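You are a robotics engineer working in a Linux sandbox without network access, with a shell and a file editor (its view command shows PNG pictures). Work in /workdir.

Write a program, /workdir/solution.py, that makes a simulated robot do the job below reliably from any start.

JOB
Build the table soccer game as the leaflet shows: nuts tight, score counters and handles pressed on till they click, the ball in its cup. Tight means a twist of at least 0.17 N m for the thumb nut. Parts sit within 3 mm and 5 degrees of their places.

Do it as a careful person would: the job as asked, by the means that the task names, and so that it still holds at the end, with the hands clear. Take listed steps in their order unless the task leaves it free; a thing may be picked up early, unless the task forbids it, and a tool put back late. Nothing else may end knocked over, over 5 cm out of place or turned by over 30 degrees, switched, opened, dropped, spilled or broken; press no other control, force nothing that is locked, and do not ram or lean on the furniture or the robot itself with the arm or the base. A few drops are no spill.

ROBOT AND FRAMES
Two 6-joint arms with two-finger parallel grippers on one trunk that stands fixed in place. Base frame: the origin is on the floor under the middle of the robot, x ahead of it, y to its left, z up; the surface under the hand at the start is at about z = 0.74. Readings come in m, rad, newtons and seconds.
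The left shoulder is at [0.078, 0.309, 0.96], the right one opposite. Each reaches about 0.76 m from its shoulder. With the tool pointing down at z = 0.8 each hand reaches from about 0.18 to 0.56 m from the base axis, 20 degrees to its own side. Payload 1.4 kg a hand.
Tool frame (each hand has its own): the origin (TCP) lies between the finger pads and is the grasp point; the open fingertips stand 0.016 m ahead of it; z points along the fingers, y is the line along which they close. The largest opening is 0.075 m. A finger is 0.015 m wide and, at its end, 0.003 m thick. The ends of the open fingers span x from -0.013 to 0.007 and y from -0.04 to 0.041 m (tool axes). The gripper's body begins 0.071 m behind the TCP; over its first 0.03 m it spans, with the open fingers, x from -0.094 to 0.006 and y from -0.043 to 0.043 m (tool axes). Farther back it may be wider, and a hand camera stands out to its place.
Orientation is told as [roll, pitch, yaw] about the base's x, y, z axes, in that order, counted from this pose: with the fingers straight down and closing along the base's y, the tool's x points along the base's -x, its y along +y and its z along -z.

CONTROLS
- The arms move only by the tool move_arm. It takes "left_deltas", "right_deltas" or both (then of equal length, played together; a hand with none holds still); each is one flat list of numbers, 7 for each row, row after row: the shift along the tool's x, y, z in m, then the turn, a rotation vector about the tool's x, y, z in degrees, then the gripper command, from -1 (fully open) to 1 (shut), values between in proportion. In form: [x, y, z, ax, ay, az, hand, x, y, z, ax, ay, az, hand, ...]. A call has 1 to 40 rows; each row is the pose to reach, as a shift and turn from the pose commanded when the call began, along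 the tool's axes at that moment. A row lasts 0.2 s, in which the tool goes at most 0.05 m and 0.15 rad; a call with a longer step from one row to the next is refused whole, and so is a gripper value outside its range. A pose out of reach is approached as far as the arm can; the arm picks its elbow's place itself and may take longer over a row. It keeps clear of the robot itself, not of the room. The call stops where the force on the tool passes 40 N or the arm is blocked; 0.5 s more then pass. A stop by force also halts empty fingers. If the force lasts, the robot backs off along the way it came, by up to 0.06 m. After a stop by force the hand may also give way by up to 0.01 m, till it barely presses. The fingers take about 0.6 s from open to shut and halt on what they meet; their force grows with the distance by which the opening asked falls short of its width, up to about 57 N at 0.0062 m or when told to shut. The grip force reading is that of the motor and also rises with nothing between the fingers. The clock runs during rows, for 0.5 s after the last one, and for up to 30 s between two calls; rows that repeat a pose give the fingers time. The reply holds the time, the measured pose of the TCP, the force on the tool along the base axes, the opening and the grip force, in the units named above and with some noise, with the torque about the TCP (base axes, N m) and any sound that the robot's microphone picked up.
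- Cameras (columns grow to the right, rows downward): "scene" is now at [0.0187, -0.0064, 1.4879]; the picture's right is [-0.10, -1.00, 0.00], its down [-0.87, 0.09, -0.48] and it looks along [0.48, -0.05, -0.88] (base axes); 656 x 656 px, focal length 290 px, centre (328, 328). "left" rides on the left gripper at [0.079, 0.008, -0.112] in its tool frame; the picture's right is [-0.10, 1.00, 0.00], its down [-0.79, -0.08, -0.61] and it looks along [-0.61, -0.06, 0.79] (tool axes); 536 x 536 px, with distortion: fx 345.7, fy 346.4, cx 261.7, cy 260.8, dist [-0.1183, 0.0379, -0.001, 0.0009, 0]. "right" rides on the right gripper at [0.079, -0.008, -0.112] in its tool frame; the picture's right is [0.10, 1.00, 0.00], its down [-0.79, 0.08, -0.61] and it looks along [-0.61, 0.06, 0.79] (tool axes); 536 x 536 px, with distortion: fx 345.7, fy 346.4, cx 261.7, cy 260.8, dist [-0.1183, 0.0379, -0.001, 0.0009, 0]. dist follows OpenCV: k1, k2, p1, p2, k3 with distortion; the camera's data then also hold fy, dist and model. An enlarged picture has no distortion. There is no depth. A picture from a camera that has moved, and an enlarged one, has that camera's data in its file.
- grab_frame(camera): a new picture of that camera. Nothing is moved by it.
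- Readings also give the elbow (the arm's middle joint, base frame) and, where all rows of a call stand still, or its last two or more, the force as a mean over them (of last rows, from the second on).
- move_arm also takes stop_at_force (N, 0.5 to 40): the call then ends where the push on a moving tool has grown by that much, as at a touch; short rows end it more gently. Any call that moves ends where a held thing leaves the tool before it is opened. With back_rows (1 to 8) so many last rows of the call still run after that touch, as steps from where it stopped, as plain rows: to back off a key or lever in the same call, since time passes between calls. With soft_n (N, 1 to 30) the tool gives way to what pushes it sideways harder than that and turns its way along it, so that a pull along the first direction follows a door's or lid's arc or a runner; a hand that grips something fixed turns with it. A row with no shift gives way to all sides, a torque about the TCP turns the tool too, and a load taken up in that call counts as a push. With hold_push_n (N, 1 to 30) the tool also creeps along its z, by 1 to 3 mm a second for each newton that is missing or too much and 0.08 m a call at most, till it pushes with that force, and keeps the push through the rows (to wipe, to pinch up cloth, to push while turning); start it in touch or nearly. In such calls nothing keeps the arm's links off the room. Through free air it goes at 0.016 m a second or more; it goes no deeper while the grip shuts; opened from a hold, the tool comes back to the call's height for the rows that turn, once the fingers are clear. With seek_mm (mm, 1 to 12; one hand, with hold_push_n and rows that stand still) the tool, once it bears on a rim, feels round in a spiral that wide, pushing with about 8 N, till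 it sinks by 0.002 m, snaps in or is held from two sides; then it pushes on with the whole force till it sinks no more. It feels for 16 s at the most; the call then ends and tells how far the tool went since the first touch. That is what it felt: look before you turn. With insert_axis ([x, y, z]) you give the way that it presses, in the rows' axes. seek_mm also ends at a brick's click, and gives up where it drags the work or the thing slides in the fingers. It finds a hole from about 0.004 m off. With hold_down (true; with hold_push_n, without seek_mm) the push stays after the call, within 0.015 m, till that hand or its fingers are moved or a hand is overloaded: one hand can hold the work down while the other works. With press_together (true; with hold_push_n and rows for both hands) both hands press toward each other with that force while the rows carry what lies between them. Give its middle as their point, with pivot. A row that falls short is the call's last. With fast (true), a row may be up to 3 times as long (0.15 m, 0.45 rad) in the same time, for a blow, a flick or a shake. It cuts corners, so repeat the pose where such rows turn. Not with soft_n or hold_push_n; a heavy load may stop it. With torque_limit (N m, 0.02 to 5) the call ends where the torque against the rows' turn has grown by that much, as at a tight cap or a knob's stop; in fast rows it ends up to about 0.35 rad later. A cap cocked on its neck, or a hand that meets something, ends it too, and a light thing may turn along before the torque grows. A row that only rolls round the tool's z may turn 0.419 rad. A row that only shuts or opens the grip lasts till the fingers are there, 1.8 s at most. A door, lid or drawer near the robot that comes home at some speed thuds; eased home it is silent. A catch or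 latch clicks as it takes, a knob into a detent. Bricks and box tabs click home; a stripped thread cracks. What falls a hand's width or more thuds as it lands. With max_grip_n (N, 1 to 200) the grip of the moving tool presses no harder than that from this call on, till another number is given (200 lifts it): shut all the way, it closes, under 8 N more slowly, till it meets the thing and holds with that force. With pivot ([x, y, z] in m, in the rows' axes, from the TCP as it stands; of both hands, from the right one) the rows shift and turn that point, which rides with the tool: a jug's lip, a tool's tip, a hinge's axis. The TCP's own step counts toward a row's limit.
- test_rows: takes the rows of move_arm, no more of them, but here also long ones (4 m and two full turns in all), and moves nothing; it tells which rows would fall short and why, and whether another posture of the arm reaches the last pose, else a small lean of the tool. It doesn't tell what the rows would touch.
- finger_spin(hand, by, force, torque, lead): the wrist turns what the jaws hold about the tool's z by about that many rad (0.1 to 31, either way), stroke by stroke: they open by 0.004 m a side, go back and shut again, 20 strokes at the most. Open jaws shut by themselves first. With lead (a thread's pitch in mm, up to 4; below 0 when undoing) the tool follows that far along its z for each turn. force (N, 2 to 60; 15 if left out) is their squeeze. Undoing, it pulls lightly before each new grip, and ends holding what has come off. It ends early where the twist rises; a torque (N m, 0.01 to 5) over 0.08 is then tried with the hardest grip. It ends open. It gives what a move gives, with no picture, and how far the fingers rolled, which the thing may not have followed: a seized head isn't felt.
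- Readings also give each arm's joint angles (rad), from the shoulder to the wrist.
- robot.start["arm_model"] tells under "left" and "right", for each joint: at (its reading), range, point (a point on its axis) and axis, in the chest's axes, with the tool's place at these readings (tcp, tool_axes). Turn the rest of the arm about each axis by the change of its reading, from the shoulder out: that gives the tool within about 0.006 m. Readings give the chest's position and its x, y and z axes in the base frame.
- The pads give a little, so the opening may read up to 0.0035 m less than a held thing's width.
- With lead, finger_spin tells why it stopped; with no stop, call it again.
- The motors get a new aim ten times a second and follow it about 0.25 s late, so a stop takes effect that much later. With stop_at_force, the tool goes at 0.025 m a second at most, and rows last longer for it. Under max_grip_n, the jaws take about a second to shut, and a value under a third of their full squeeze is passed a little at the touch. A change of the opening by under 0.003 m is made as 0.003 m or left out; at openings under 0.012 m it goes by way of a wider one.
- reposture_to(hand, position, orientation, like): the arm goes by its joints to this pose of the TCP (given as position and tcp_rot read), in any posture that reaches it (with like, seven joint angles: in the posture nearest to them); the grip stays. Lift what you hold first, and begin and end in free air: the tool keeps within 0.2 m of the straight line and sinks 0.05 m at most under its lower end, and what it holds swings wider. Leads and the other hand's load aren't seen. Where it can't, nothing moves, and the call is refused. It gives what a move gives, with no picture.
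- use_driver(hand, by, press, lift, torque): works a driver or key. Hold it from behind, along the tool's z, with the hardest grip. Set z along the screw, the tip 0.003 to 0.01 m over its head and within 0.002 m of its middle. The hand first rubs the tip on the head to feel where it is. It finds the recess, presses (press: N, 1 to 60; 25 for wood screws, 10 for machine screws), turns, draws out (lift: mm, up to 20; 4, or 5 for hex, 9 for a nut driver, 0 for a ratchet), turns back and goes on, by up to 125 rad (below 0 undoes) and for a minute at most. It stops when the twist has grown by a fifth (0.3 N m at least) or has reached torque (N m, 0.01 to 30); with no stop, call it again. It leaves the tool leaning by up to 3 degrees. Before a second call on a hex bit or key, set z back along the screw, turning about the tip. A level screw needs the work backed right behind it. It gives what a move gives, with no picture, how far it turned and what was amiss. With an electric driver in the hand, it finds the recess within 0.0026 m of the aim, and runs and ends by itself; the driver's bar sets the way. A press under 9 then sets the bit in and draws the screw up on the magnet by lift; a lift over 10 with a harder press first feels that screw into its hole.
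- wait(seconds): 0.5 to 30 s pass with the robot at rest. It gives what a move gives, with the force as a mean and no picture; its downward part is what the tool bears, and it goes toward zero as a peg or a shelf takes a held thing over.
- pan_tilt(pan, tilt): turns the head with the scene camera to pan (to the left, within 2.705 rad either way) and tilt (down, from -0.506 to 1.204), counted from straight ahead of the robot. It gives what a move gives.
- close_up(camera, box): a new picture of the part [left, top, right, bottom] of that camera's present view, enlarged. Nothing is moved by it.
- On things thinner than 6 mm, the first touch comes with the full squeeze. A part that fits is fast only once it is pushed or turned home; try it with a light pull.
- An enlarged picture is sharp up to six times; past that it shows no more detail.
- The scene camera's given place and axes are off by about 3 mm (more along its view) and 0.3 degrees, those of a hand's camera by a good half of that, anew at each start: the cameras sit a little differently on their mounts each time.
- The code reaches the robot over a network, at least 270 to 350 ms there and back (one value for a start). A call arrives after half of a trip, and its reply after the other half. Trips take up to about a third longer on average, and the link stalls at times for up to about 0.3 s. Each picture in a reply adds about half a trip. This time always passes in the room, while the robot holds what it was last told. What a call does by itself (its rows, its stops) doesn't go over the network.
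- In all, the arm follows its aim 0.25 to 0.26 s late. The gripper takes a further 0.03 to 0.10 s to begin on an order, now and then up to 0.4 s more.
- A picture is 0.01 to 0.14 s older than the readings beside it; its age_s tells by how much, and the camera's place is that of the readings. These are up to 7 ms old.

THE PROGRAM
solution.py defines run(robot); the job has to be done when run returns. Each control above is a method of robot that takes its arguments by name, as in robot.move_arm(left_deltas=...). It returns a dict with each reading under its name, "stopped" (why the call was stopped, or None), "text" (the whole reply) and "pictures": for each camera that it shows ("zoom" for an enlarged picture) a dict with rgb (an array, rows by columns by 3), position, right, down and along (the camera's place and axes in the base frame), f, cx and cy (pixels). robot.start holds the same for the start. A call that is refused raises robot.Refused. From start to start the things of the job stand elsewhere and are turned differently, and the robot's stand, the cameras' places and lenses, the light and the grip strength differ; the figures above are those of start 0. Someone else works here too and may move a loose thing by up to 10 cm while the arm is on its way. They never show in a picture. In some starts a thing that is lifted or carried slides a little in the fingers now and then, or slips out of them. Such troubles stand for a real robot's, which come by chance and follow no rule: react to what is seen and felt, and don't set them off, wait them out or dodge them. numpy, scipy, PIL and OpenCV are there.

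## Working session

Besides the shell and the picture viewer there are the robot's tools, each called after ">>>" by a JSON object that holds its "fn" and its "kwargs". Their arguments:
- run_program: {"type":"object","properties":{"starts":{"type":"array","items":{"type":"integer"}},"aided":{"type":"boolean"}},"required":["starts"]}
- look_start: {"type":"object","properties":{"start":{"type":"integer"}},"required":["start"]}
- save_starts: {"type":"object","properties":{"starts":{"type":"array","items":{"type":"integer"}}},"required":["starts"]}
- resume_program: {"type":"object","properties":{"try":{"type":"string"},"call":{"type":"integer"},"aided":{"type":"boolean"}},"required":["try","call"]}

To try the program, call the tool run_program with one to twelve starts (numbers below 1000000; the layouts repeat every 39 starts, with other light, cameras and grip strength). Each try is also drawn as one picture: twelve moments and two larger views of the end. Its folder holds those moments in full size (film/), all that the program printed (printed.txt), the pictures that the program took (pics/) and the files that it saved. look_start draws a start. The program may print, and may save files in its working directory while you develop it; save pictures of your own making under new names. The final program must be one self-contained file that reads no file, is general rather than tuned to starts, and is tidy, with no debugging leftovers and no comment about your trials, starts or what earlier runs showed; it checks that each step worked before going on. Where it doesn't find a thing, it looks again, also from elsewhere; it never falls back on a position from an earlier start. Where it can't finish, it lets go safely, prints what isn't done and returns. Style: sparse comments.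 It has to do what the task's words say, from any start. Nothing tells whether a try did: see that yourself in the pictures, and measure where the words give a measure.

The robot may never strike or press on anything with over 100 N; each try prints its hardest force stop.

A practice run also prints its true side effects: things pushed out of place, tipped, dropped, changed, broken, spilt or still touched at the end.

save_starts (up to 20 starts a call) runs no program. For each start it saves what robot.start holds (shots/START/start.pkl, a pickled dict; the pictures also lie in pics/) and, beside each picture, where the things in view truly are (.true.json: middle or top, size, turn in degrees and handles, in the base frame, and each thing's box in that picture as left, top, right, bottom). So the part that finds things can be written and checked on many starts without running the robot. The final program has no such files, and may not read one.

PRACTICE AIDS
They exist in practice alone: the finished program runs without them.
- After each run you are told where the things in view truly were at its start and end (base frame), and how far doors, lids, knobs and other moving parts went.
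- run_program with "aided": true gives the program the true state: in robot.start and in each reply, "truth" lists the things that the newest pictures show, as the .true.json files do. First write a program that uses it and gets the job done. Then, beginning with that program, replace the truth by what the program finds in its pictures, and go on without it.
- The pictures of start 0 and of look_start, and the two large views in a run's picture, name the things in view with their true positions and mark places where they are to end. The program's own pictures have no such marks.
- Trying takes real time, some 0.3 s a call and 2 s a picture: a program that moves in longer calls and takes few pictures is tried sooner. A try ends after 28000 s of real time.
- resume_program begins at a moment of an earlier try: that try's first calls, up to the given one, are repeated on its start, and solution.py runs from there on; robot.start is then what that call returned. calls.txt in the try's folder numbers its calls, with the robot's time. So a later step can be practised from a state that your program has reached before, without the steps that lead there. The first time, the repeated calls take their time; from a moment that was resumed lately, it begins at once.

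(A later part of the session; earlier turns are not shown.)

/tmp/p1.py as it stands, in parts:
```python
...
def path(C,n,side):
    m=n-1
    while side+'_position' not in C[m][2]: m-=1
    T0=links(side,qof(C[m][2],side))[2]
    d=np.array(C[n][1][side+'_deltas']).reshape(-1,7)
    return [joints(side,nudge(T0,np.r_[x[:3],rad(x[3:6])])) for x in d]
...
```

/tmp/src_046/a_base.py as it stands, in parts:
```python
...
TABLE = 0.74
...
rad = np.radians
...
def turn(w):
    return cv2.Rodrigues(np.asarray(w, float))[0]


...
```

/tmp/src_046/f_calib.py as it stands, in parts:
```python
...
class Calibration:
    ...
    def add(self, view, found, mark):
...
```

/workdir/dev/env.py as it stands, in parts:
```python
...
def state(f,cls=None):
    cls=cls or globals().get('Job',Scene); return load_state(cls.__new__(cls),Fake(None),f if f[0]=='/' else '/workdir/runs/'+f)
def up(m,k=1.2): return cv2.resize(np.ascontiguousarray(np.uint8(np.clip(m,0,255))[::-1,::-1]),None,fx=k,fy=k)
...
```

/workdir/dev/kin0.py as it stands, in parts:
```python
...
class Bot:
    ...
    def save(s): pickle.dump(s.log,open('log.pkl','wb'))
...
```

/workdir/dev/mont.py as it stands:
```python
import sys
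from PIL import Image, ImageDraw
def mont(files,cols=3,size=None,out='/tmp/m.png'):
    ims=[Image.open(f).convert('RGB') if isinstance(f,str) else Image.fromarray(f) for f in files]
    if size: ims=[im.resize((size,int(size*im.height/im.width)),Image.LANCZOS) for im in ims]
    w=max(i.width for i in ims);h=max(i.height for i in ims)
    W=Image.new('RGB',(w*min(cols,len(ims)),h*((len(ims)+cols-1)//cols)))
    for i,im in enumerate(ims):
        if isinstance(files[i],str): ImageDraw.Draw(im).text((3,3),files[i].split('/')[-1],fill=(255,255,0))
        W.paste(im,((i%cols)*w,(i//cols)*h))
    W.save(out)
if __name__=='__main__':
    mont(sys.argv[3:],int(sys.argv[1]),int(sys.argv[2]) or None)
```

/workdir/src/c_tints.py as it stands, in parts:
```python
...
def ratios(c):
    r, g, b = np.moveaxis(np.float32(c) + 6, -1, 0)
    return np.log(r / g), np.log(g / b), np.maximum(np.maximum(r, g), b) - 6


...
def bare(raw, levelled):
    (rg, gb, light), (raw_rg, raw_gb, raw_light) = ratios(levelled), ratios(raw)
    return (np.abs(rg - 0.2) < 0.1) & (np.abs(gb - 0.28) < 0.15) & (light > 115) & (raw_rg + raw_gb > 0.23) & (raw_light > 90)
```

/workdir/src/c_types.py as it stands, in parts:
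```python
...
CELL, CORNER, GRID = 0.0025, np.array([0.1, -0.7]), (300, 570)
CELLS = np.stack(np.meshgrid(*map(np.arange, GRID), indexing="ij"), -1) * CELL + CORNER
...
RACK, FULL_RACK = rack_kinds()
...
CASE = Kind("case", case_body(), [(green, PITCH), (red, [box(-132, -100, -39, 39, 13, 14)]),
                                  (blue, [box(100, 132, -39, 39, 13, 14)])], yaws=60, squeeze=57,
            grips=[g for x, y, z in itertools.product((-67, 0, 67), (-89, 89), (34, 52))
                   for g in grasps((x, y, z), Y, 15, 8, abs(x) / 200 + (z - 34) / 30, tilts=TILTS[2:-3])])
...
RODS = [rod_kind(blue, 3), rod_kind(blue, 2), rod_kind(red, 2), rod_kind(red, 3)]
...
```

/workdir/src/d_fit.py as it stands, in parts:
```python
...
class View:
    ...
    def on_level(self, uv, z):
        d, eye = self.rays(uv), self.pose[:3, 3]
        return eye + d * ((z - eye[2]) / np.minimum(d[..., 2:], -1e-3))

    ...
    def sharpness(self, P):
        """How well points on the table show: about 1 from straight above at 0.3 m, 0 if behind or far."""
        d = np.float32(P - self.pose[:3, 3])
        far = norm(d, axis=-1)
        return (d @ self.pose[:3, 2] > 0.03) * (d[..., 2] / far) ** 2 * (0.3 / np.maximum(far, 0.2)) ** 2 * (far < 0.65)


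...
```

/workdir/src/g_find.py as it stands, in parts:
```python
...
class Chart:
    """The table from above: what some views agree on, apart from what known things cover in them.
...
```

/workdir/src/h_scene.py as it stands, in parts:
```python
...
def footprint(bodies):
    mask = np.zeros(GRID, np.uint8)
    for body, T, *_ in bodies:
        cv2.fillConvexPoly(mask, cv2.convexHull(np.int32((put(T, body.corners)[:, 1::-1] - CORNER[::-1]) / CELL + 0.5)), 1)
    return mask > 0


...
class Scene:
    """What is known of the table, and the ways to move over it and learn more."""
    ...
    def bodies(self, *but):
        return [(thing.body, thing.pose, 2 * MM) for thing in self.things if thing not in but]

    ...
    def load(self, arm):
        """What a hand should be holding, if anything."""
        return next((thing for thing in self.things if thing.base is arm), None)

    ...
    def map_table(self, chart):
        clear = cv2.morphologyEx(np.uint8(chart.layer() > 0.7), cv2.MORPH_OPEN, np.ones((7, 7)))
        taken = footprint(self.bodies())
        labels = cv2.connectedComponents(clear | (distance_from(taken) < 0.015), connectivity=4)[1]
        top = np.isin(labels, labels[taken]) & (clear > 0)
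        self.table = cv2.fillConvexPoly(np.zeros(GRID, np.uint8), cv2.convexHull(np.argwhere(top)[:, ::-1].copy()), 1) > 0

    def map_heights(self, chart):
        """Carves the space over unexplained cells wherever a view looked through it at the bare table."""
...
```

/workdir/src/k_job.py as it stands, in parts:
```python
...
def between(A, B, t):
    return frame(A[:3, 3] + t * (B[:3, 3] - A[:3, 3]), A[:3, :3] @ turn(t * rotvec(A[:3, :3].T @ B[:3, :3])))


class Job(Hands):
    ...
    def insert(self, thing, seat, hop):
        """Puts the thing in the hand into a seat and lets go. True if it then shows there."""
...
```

```bash
cd /workdir; cat dev/env.py; ls runs | tail -40; cat dev/_cfg.py; cat dev/final.py
```

```text
import sys,glob,json,pickle,os,time
sys.path.insert(0,'/workdir/dev')
from PIL import Image
from mont import mont
for _f in sorted(glob.glob('/workdir/src/*.py'))+['/workdir/dev/rec.py','/workdir/dev/ck.py']: exec(compile(open(_f).read(),_f,'exec'))
def tape(d):
    out=[]
    for g in sorted(glob.glob(d+'/tape*.pkl')):
        f=open(g,'rb')
        while True:
            try: out.append(pickle.load(f))
            except Exception: break
    for c,p in out[0][2]['pictures'].items():
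        if os.path.exists(f'{d}/pics/000_{c}.png'): p['rgb']=np.array(Image.open(f'{d}/pics/000_{c}.png').convert('RGB'))
    pics=iter(sorted((p for p in glob.glob(d+'/pics/*_zoom.png')),key=lambda p:int(os.path.basename(p).split('_')[0])))
    for name,k,r in out:
        if name=='close_up' and isinstance(r,dict): r['pictures']['zoom']['file']=next(pics,None)
    return out
def rgb(p): return dict(p,rgb=np.array(Image.open(p['file']).convert('RGB')))
class End(BaseException): pass
class Replay:
    replay=True
    class Refused(Exception): pass
    def __init__(s,d,stop=None): s.T=tape(d); s.start=s.T[0][2]; s.i=0; s.stop=stop; s.warned=False
    def __getattr__(s,name):
        def call(**k):
            s.i+=1
            if s.i>=len(s.T) or s.i==s.stop: raise End()
            n,k0,r=s.T[s.i]
            if n!=name: print('DIVERGED at',s.i,n,name); raise End()
            if isinstance(r,str): raise s.Refused(r)
            if n=='close_up': r=dict(r,pictures={'zoom':rgb(r['pictures']['zoom'])})
            return r
        return call
def draw(view,items,k=1):
    im=cv2.resize(view.image,None,fx=k,fy=k,interpolation=cv2.INTER_CUBIC)
    for n,(B,T) in enumerate(items):
        i,_=B.seen(put(inv(T),view.pose[:3,3])); i=i[put(inv(view.pose)@T,B.p[i])[:,2]>0.02]
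        a=(view.pixels(put(T,B.p[i]-B.dir[i]*B.length[i,None]*.3))+.5)*k-.5; b=(view.pixels(put(T,B.p[i]+B.dir[i]*B.length[i,None]*.3))+.5)*k-.5
        for p,q in zip(a,b):
            if np.abs(np.r_[p,q]).max()<5000: cv2.line(im,tuple((p*16).astype(int)),tuple((q*16).astype(int)),[(0,255,255),(255,0,255),(255,255,0)][n%3],1,cv2.LINE_AA,4)
    return im
class Fake:
    replay=True
    class Refused(Exception): pass
    def __init__(s,start): s.start=start
def state(f,cls=None):
    cls=cls or globals().get('Job',Scene); return load_state(cls.__new__(cls),Fake(None),f if f[0]=='/' else '/workdir/runs/'+f)
def up(m,k=1.2): return cv2.resize(np.ascontiguousarray(np.uint8(np.clip(m,0,255))[::-1,::-1]),None,fx=k,fy=k)
def topview(S,k=1.2):
    im=np.zeros(GRID+(3,)); im[S.table]=(90,80,60); im[...,0]+=S.heights*650
    for t in S.things: im[footprint([(t.body,t.pose)])]={CASE:(0,120,0),RACK:(120,90,0),GOAL:(255,255,255),RAIL:(200,0,200),NUT:(0,255,255),HANDLE:(0,0,0),BALL:(255,200,0),RING:(150,150,150)}.get(t.kind,(255,60,60) if 'red' in t.kind.name else (60,60,255))
    return up(im,k)
KINDS={k.name:k for k in (*LOOSE,*RODS,CASE,RACK)}
def fits(run):
    out=[]; jp={}; f=open(f'/workdir/runs/{run}/fits.pkl','rb')
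    while True:
        try: r=pickle.load(f)
        except Exception: return out
        for v in r['views']: v['jpg']=jp.setdefault(v['vid'],v['jpg'])
        out.append(r)
def mkview(d):
    v=View.__new__(View); v.image=np.ascontiguousarray(cv2.imdecode(d['jpg'],1)[...,::-1]); v.pose,v.f,v.centre=d['pose'],d['f'],d['centre']; v.size=np.array(v.image.shape[1::-1])
    v.screens=[(hand_at(round(d['width']/MM),False),inv(v.pose)@d['tool'],2*MM)]; return v
040_start8
041_start0
041_start1
041_start15
041_start16
041_start3
041_start5
041_start6
041_start8
042_start10
042_start11
042_start12
042_start13
042_start14
042_start17
042_start2
042_start4
042_start7
042_start9
043_start11
043_start3
043_start4
043_start7
043_start9
044_start18
044_start19
044_start20
044_start21
044_start22
044_start23
044_start24
044_start25
044_start26
044_start49
045_start26
046_start8
047_start57
047_start58
047_start61
047_start62
CAP, GO_ON = 1300, True
PLANS = {61: ((0, 7), {}, True), 57: ((0,), {}, 'tip'), 58: ((0, 7), {'goal': ['table']}, True), 62: ((0,), {'goal': ['case']}, True)}
# final.py: builds solution.py without the dev statements
import ast,glob,sys
src=''.join(open(f).read() for f in sorted(glob.glob('/workdir/src/*.py')))
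drop=set()
for n in ast.walk(ast.parse(src)):
    if isinstance(n,ast.Expr) and isinstance(n.value,ast.Call) and getattr(n.value.func,'id','') in ('log','checkpoint'):
        drop|=set(range(n.lineno,n.end_lineno+1))
lines=[l for i,l in enumerate(src.split('\n'),1) if i not in drop and not l.endswith('# dev')]
src='\n'.join(lines)
import re
src=re.sub(r'\n*(\n# -{20,} [^\n]*\n)',r'\n\n\1',src); src=re.sub(r'\n{4,}','\n\n\n',src).rstrip()+'\n'
tree=ast.parse(src)
for f in ast.walk(tree):
    if isinstance(f,ast.FunctionDef):
        st={n.id for n in ast.walk(f) if isinstance(n,ast.Name) and isinstance(n.ctx,ast.Store)}|{a.arg for a in f.args.args}
        ld={n.id for n in ast.walk(f) if isinstance(n,ast.Name) and isinstance(n.ctx,ast.Load)}
        u=st-ld-{'_','self'}
        if u: print('unused in',f.name,u)
names=[n.id for n in ast.walk(tree) if isinstance(n,ast.Name) and isinstance(n.ctx,ast.Load)]+[n.attr for n in ast.walk(tree) if isinstance(n,ast.Attribute)]
for n in ast.walk(tree):
    if isinstance(n,(ast.FunctionDef,ast.ClassDef)) and n.name not in names and not n.name.startswith('__') and n.name!='run': print('never used',n.name)
for n in tree.body:
    if isinstance(n,ast.Assign):
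        for t in ast.walk(n):
            if isinstance(t,ast.Name) and isinstance(t.ctx,ast.Store) and t.id not in names: print('never used',t.id)
open(sys.argv[1] if len(sys.argv)>1 else '/workdir/solution.py','w').write(src)
print(len(src.splitlines()),'lines, longest',max(map(len,src.splitlines())))
```

```bash
cd /workdir; cat > /tmp/c8.py <<'E'
import sys; sys.path.insert(0,'/workdir/dev')
from env import *
d=sys.argv[1]
S=state(sorted(glob.glob('/workdir/runs/'+d+'/state*.pkl'))[0])
print([k for k in vars(S.album[0])])
ims=[]
for v in S.album[:18]:
    im=v.image.copy()
    b=v.bare
    rg,gb,l=ratios(v.image)
    ok=(np.abs(rg-0.2)<0.1)&(np.abs(gb-0.28)<0.15)&(l>115)
    im[ok&~b]=(255,0,255); im[~ok&v.open]=im[~ok&v.open]*0.5+np.array([0,0,127])
    ims.append(cv2.resize(im,(300,300)))
    print(v.arm.side,v.shade.round())
while len(ims)%6: ims.append(ims[0]*0)
Image.fromarray(np.vstack([np.hstack(ims[i:i+6]) for i in range(0,len(ims),6)])).save('/tmp/m.png')
E
OMP_NUM_THREADS=1 python3 /tmp/c8.py 047_start62
```

```text
['f', 'centre', 'size', 'pose', 'screens', 'open', 'shade', 'image', 'bare', 'arm', 'q']
right [186. 160. 125.]
right [191. 167. 132.]
right [193. 169. 133.]
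right [194. 172. 137.]
right [195. 173. 140.]
right [206. 186. 150.]
right [202. 183. 148.]
right [197. 178. 144.]
right [212. 196. 164.]
right [218. 200. 163.]
right [220. 201. 162.]
right [220. 202. 163.]
right [213. 193. 155.]
right [220. 202. 164.]
left [176. 151. 116.]
left [181. 159. 127.]
left [180. 158. 126.]
left [187. 166. 130.]
```

View /tmp/m.png

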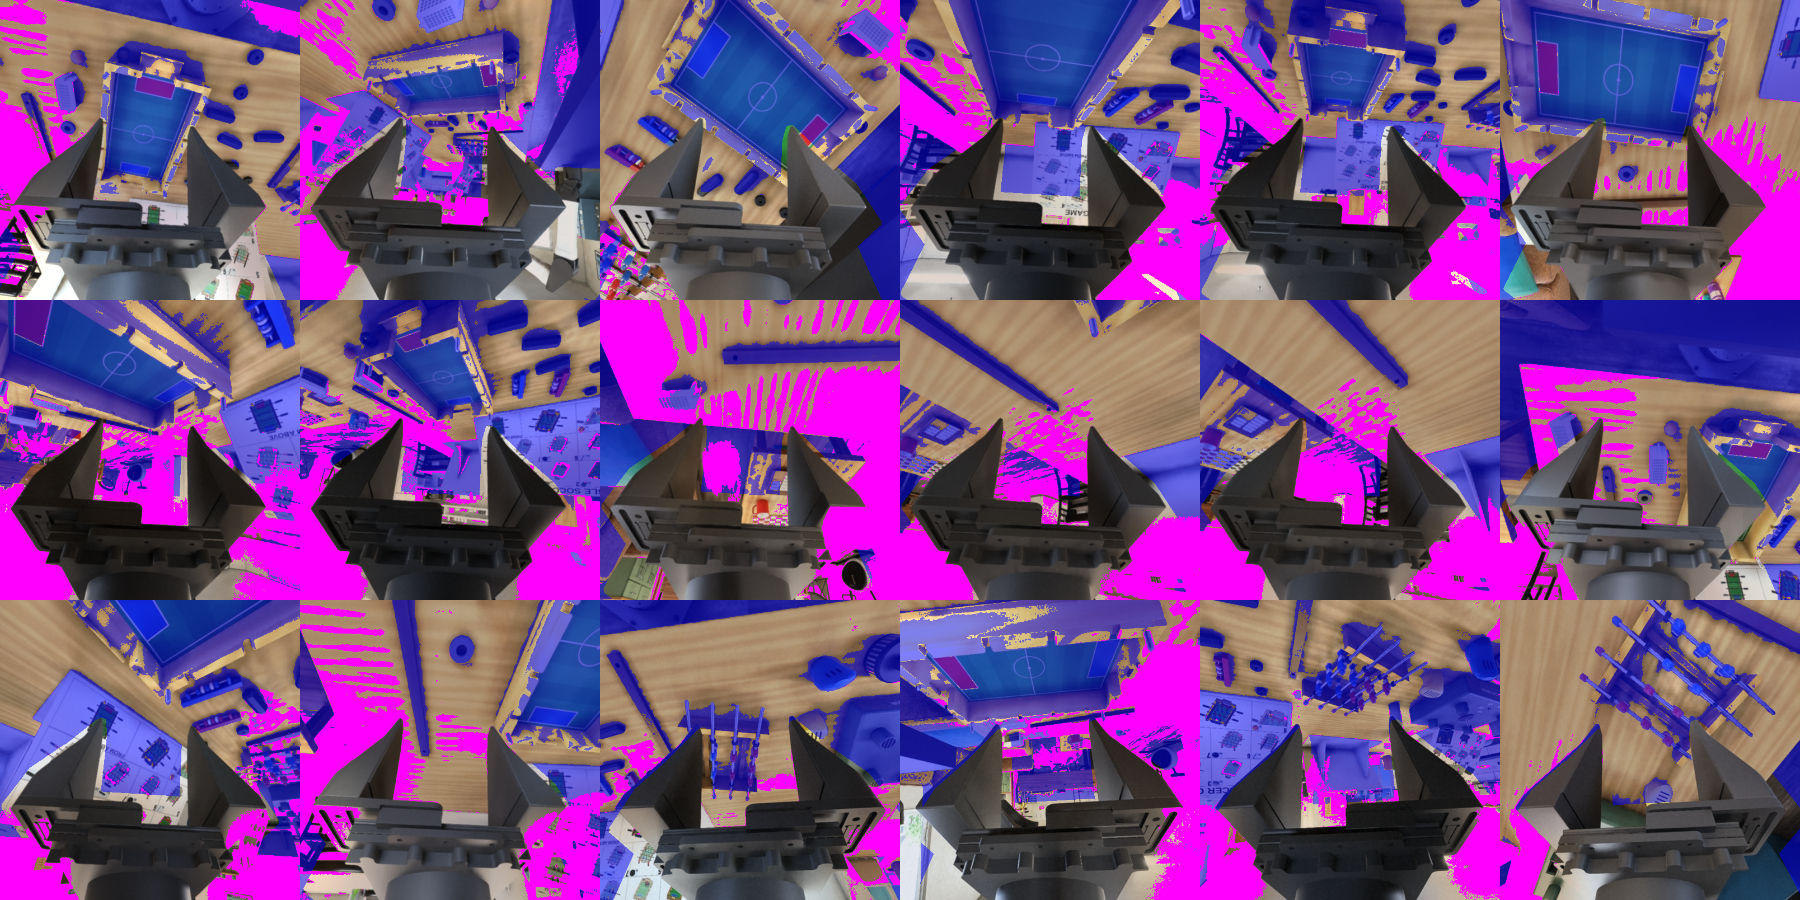

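```bash
cd /workdir; cat > /tmp/c9.py <<'E'
import sys; sys.path.insert(0,'/workdir/dev')
from env import *
H=np.zeros((2,40,40)); ims=[]
for d in sorted(glob.glob('/workdir/runs/04[247]_start*')):
    S=state(sorted(glob.glob(d+'/state*.pkl'))[0])
    pics=sorted(glob.glob(d+'/pics/*_zoom.png'),key=lambda p:int(os.path.basename(p).split('_')[0]))
    h=np.zeros((2,40,40))
    for v,p in zip(S.album,pics):
        if v.arm.side!='right': continue
        raw=cv2.GaussianBlur(np.float32(Image.open(p).convert('RGB')),(0,0),0.7)[::3,::3]
        rg,gb,l=ratios(v.image[::3,::3]); a,b,L=ratios(raw)
        ok=(np.abs(rg-0.2)<0.1)&(np.abs(gb-0.28)<0.15)&(l>115)&v.open[::3,::3]
        uv=np.dstack(np.meshgrid(*map(np.arange,ok.shape[::-1])))*3
        P=v.on_level(uv,TABLE); x,y=P[...,0],P[...,1]; w=v.sharpness(P)
        on=(x>.32)&(x<.6)&(y>-.52)&(y<-.3); off=((y<-.63)&(y>-.7)&(x>.1)&(x<.8))|((x<.14)&(x>.1)&(np.abs(y)<.7))
        for k,m in enumerate((on,off)):
            m=m&ok
            h[k]+=np.histogram2d((a+b)[m],L[m],bins=40,range=[[-.1,.7],[60,260]],weights=w[m])[0]
    H+=h
    im=np.dstack([np.log1p(h[1])*40,np.log1p(h[0])*40,h[0]*0]); im=cv2.resize(np.uint8(np.clip(im[::-1],0,255)),None,fx=6,fy=6,interpolation=0)
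    yy=int(240-(0.23+.1)/.8*240); im[yy]=(0,0,255); im[:,0]=255; cv2.putText(im,os.path.basename(d)[9:],(5,20),0,.6,(255,255,255))
    ims.append(im)
while len(ims)%6: ims.append(ims[0]*0)
Image.fromarray(np.vstack([np.hstack(ims[i:i+6]) for i in range(0,len(ims),6)])).save('/tmp/m.png')
E
OMP_NUM_THREADS=1 python3 /tmp/c9.py
```

```text
(no output)
```

View /tmp/m.png

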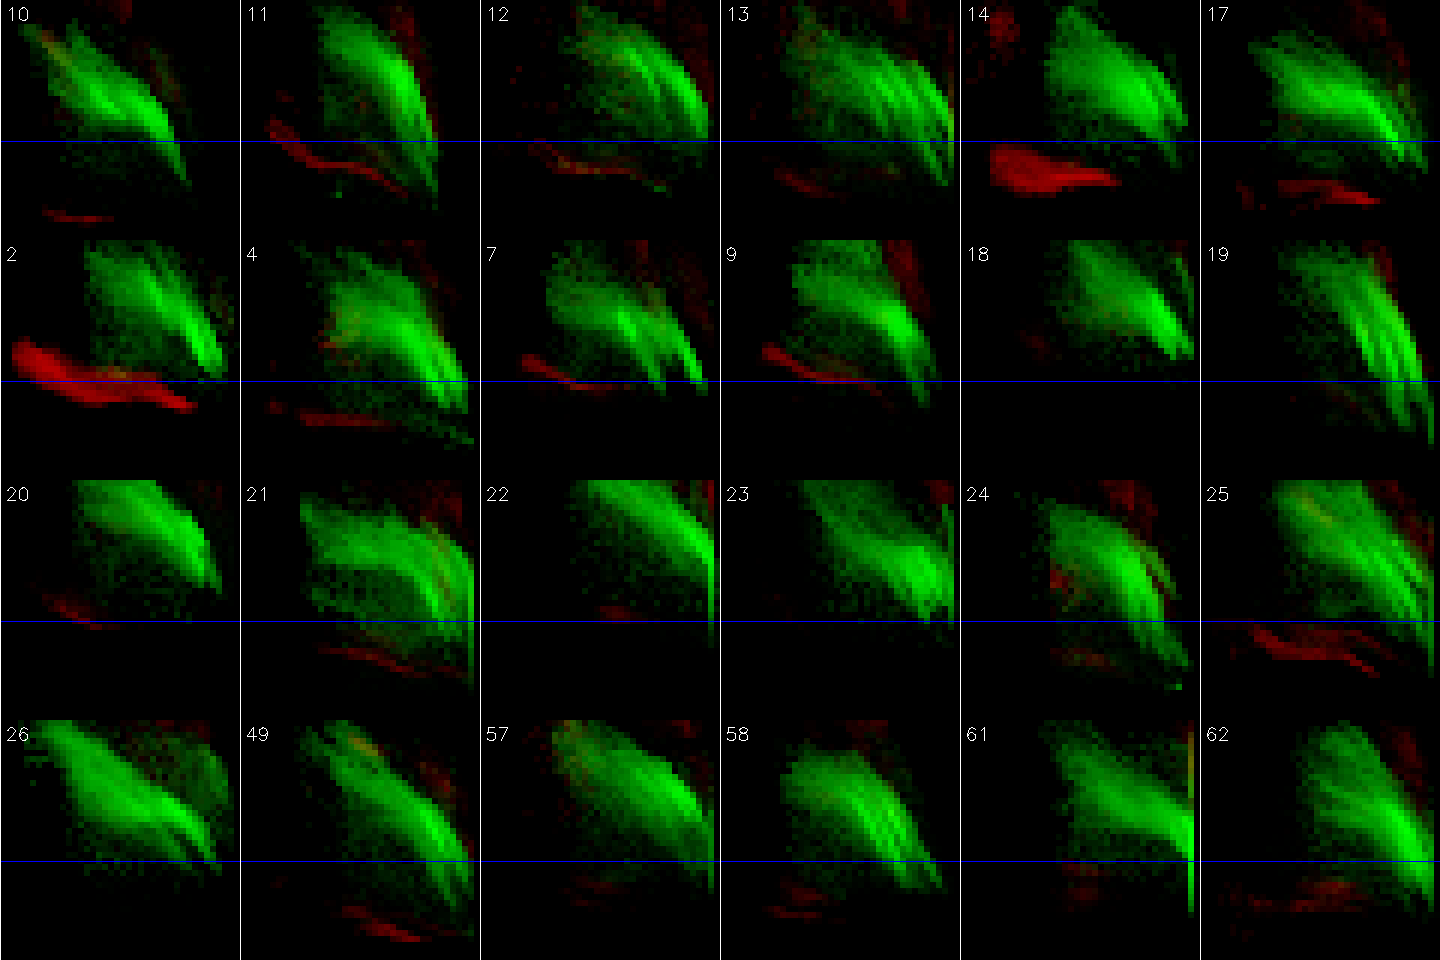

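```bash
cd /workdir; python3 - <<'E'
import sys; sys.path.insert(0,'/tmp'); from ed import *
sub('c_tints','''    return (np.abs(rg - 0.2) < 0.1) & (np.abs(gb - 0.28) < 0.15) & (light > 115) & (raw_rg + raw_gb > 0.23) & (raw_light > 90)''',
'''    warm = raw_rg + raw_gb > np.interp(raw_light, (200, 235), (0.23, 0.08))
    return (np.abs(rg - 0.2) < 0.1) & (np.abs(gb - 0.28) < 0.15) & (light > 115) & warm & (raw_light > 90)''')
E
cat > /tmp/c10.py <<'E'
import sys; sys.path.insert(0,'/workdir/dev')
from env import *
ims=[]; out=[]; D={}
for d in sorted(glob.glob('/workdir/runs/04[247]_start*')):
    S=state(sorted(glob.glob(d+'/state*.pkl'))[0])
    pics=sorted(glob.glob(d+'/pics/*_zoom.png'),key=lambda p:int(os.path.basename(p).split('_')[0]))
    for v,p in zip(S.album,pics):
        v.bare=bare(cv2.GaussianBlur(np.float32(Image.open(p).convert('RGB')),(0,0),0.7),v.image)
    S.things=[t for t in S.things if t.kind in (CASE,RACK,*RODS)]; chart=Chart(S.album,S.bodies()); L=chart.layer()
    col=np.dstack([chart.layer(lambda im,k=k: im[...,k]/1.) for k in range(3)])
    D[os.path.basename(d)]=(L,col,footprint(S.bodies()),S.table)
pickle.dump(D,open('/tmp/maps.pkl','wb'))
E
OMP_NUM_THREADS=1 python3 /tmp/c10.py
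cat > /tmp/c11.py <<'E'
import sys; sys.path.insert(0,'/workdir/dev')
from env import *
D=pickle.load(open('/tmp/maps.pkl','rb')); ims=[]
class C:
    def layer(s): return s.L
for n,(L,col,taken,old) in D.items():
    S=Scene.__new__(Scene); c=C(); c.L=L
    _fp=footprint; footprint=lambda b: taken; S.things=[]
    S.map_table(c); footprint=_fp
    im=col*0.6; im[...,2]+=100*(L<0.7)
    for m,cl in ((old,(255,0,0)),(S.table,(0,255,0))):
        im[(m&~(cv2.erode(np.uint8(m),np.ones((5,5)))>0))]=cl
    im=up(im,0.78).copy(); cv2.putText(im,n[9:],(5,20),0,.6,(255,255,255)); ims.append(im)
Image.fromarray(np.vstack([np.hstack(ims[i:i+4]) for i in range(0,len(ims),4)])).save('/tmp/m.png')
E
OMP_NUM_THREADS=1 python3 /tmp/c11.py
```

```text
Traceback (most recent call last):
  File "/tmp/c11.py", line 9, in <module>
    S.map_table(c); footprint=_fp
    ~~~~~~~~~~~^^^
  File "/workdir/src/h_scene.py", line 268, in map_table
    self.table = cv2.fillConvexPoly(np.zeros(GRID, np.uint8), cv2.convexHull(np.argwhere(top)[:, ::-1].copy()), 1) > 0
                 ~~~~~~~~~~~~~~~~~~^^^^^^^^^^^^^^^^^^^^^^^^^^^^^^^^^^^^^^^^^^^^^^^^^^^^^^^^^^^^^^^^^^^^^^^^^^^^^^^
cv2.error: OpenCV(4.12.0) /io/opencv/modules/imgproc/src/drawing.cpp:2404: error: (-215:Assertion failed) points.checkVector(2, CV_32S) >= 0 in function 'fillConvexPoly'
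```

View /tmp/m.png

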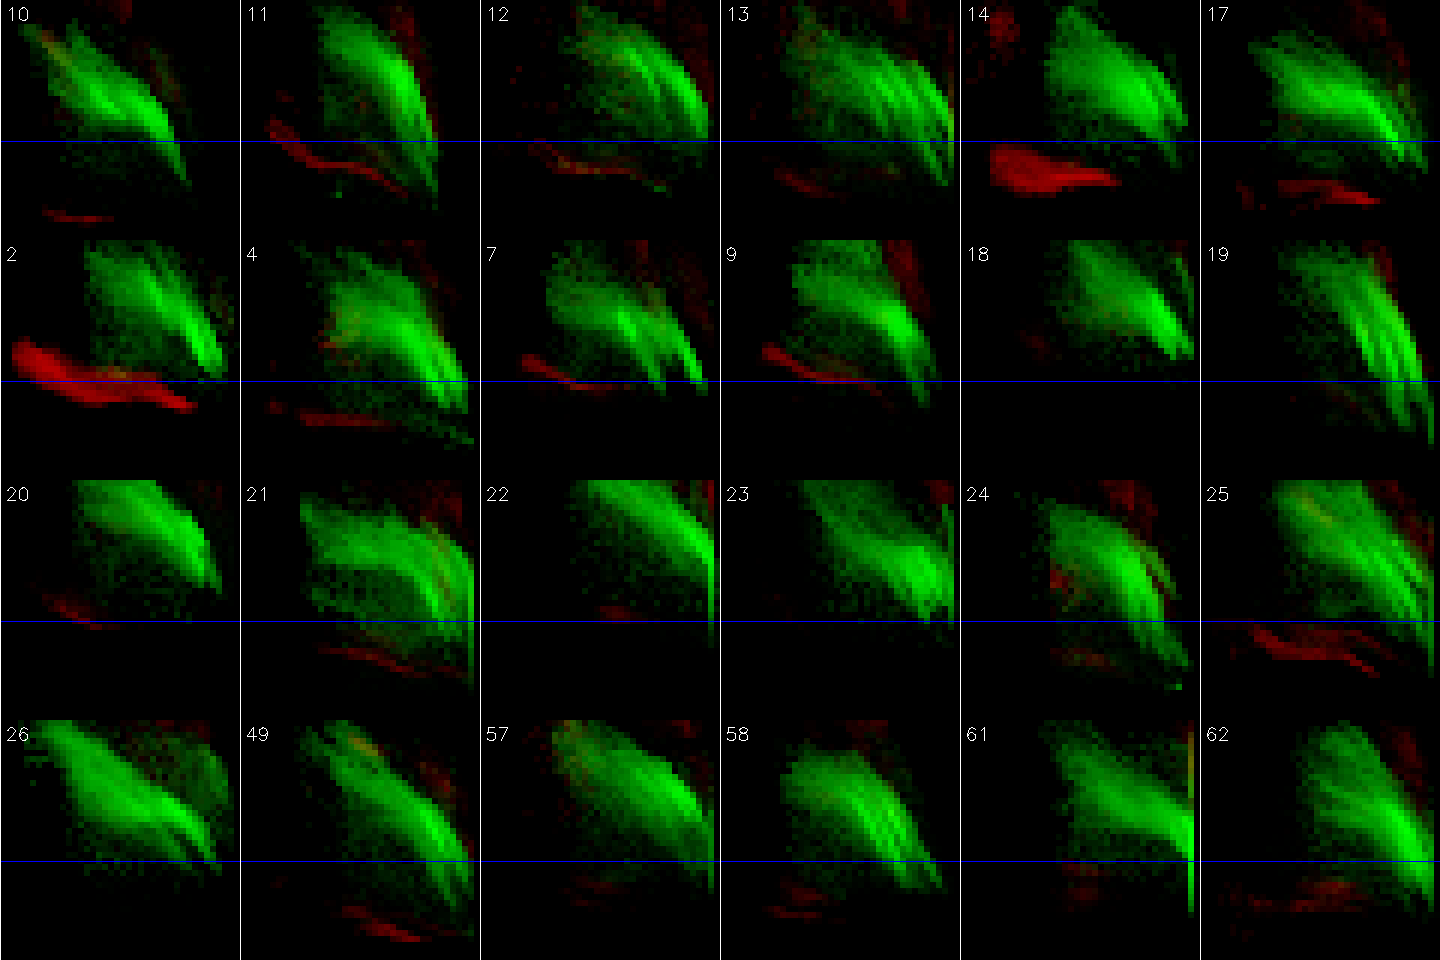

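```bash
cd /workdir; sed -i 's/^from env import \*/from env import *; import env/; s/_fp=footprint; footprint=lambda b: taken/env.footprint=lambda b: taken/; s/; footprint=_fp//' /tmp/c11.py; OMP_NUM_THREADS=1 python3 /tmp/c11.py
```

```text
(no output)
```

View /tmp/m.png

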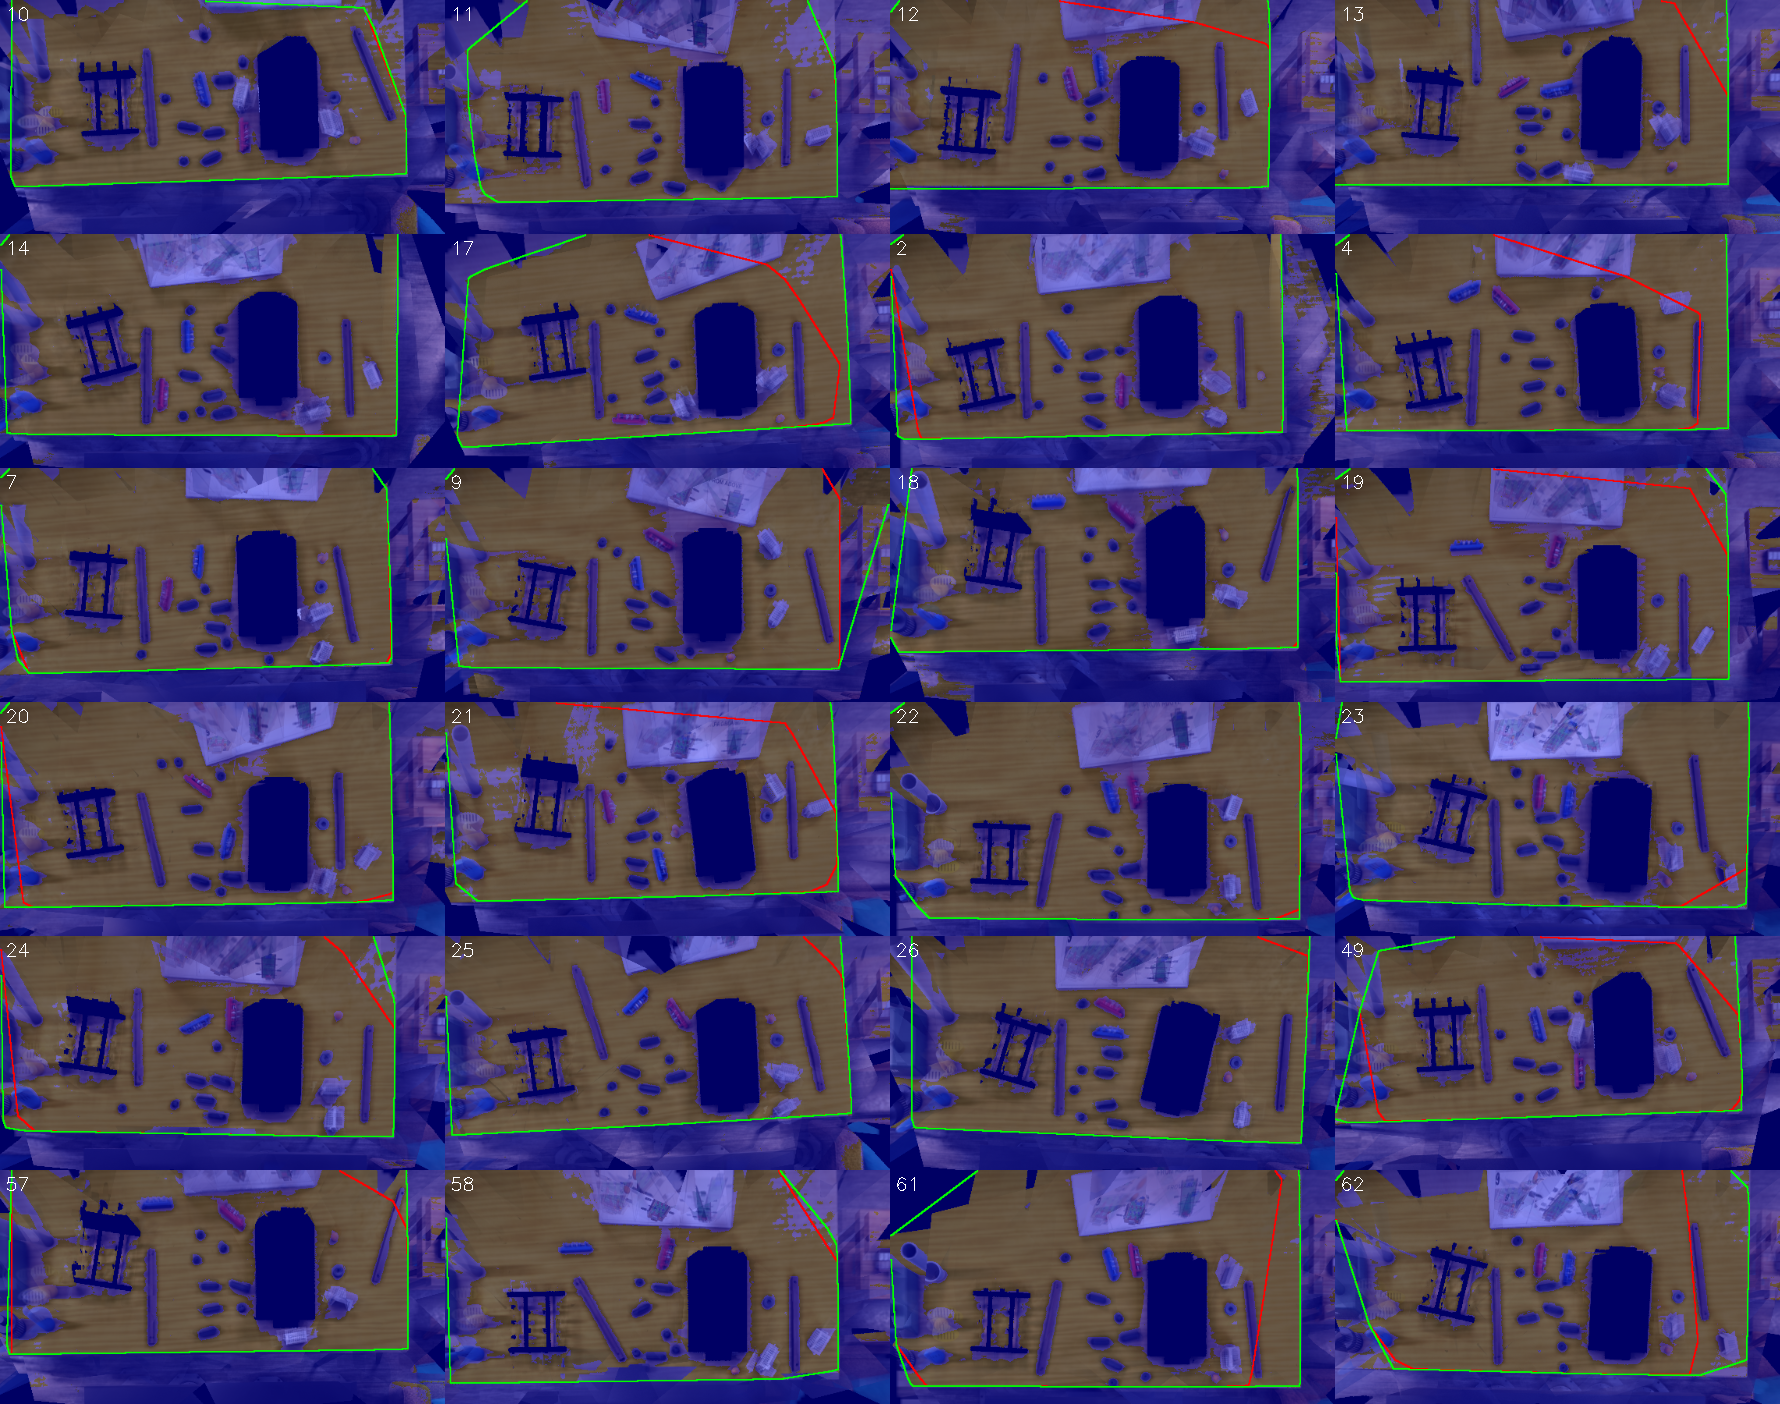

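```bash
cd /workdir; python3 - <<'E'
import sys; sys.path.insert(0,'/tmp'); from ed import *
between('h_scene','    def map_table(','    def map_heights(','''    def map_table(self, chart):
        """Finds the table's near right corner: the right angle that takes in the most bare wood and the least else."""
        gain = np.where(footprint(self.bodies()), 0, chart.layer() - 0.5)[:240, :420]
        best = -np.inf
        for yaw in rad(np.arange(-10, 10, 0.25)):
            turned = np.int32((CELLS @ turn(Z * yaw)[:2, :2] - CORNER) / CELL + 100.5)
            sums = np.zeros(np.add(GRID, 200))
            np.add.at(sums, tuple(turned[:240, :420].reshape(-1, 2).T), gain.ravel())
            sums = sums[::-1, ::-1].cumsum(0).cumsum(1)[::-1, ::-1]
            if sums.max() > best:
                best, self.table = sums.max(), np.all(turned >= np.unravel_index(sums.argmax(), sums.shape), 2)

''')
E
time OMP_NUM_THREADS=1 python3 /tmp/c11.py
```

```text
real	0m28.098s
user	0m27.842s
sys	0m0.168s
```

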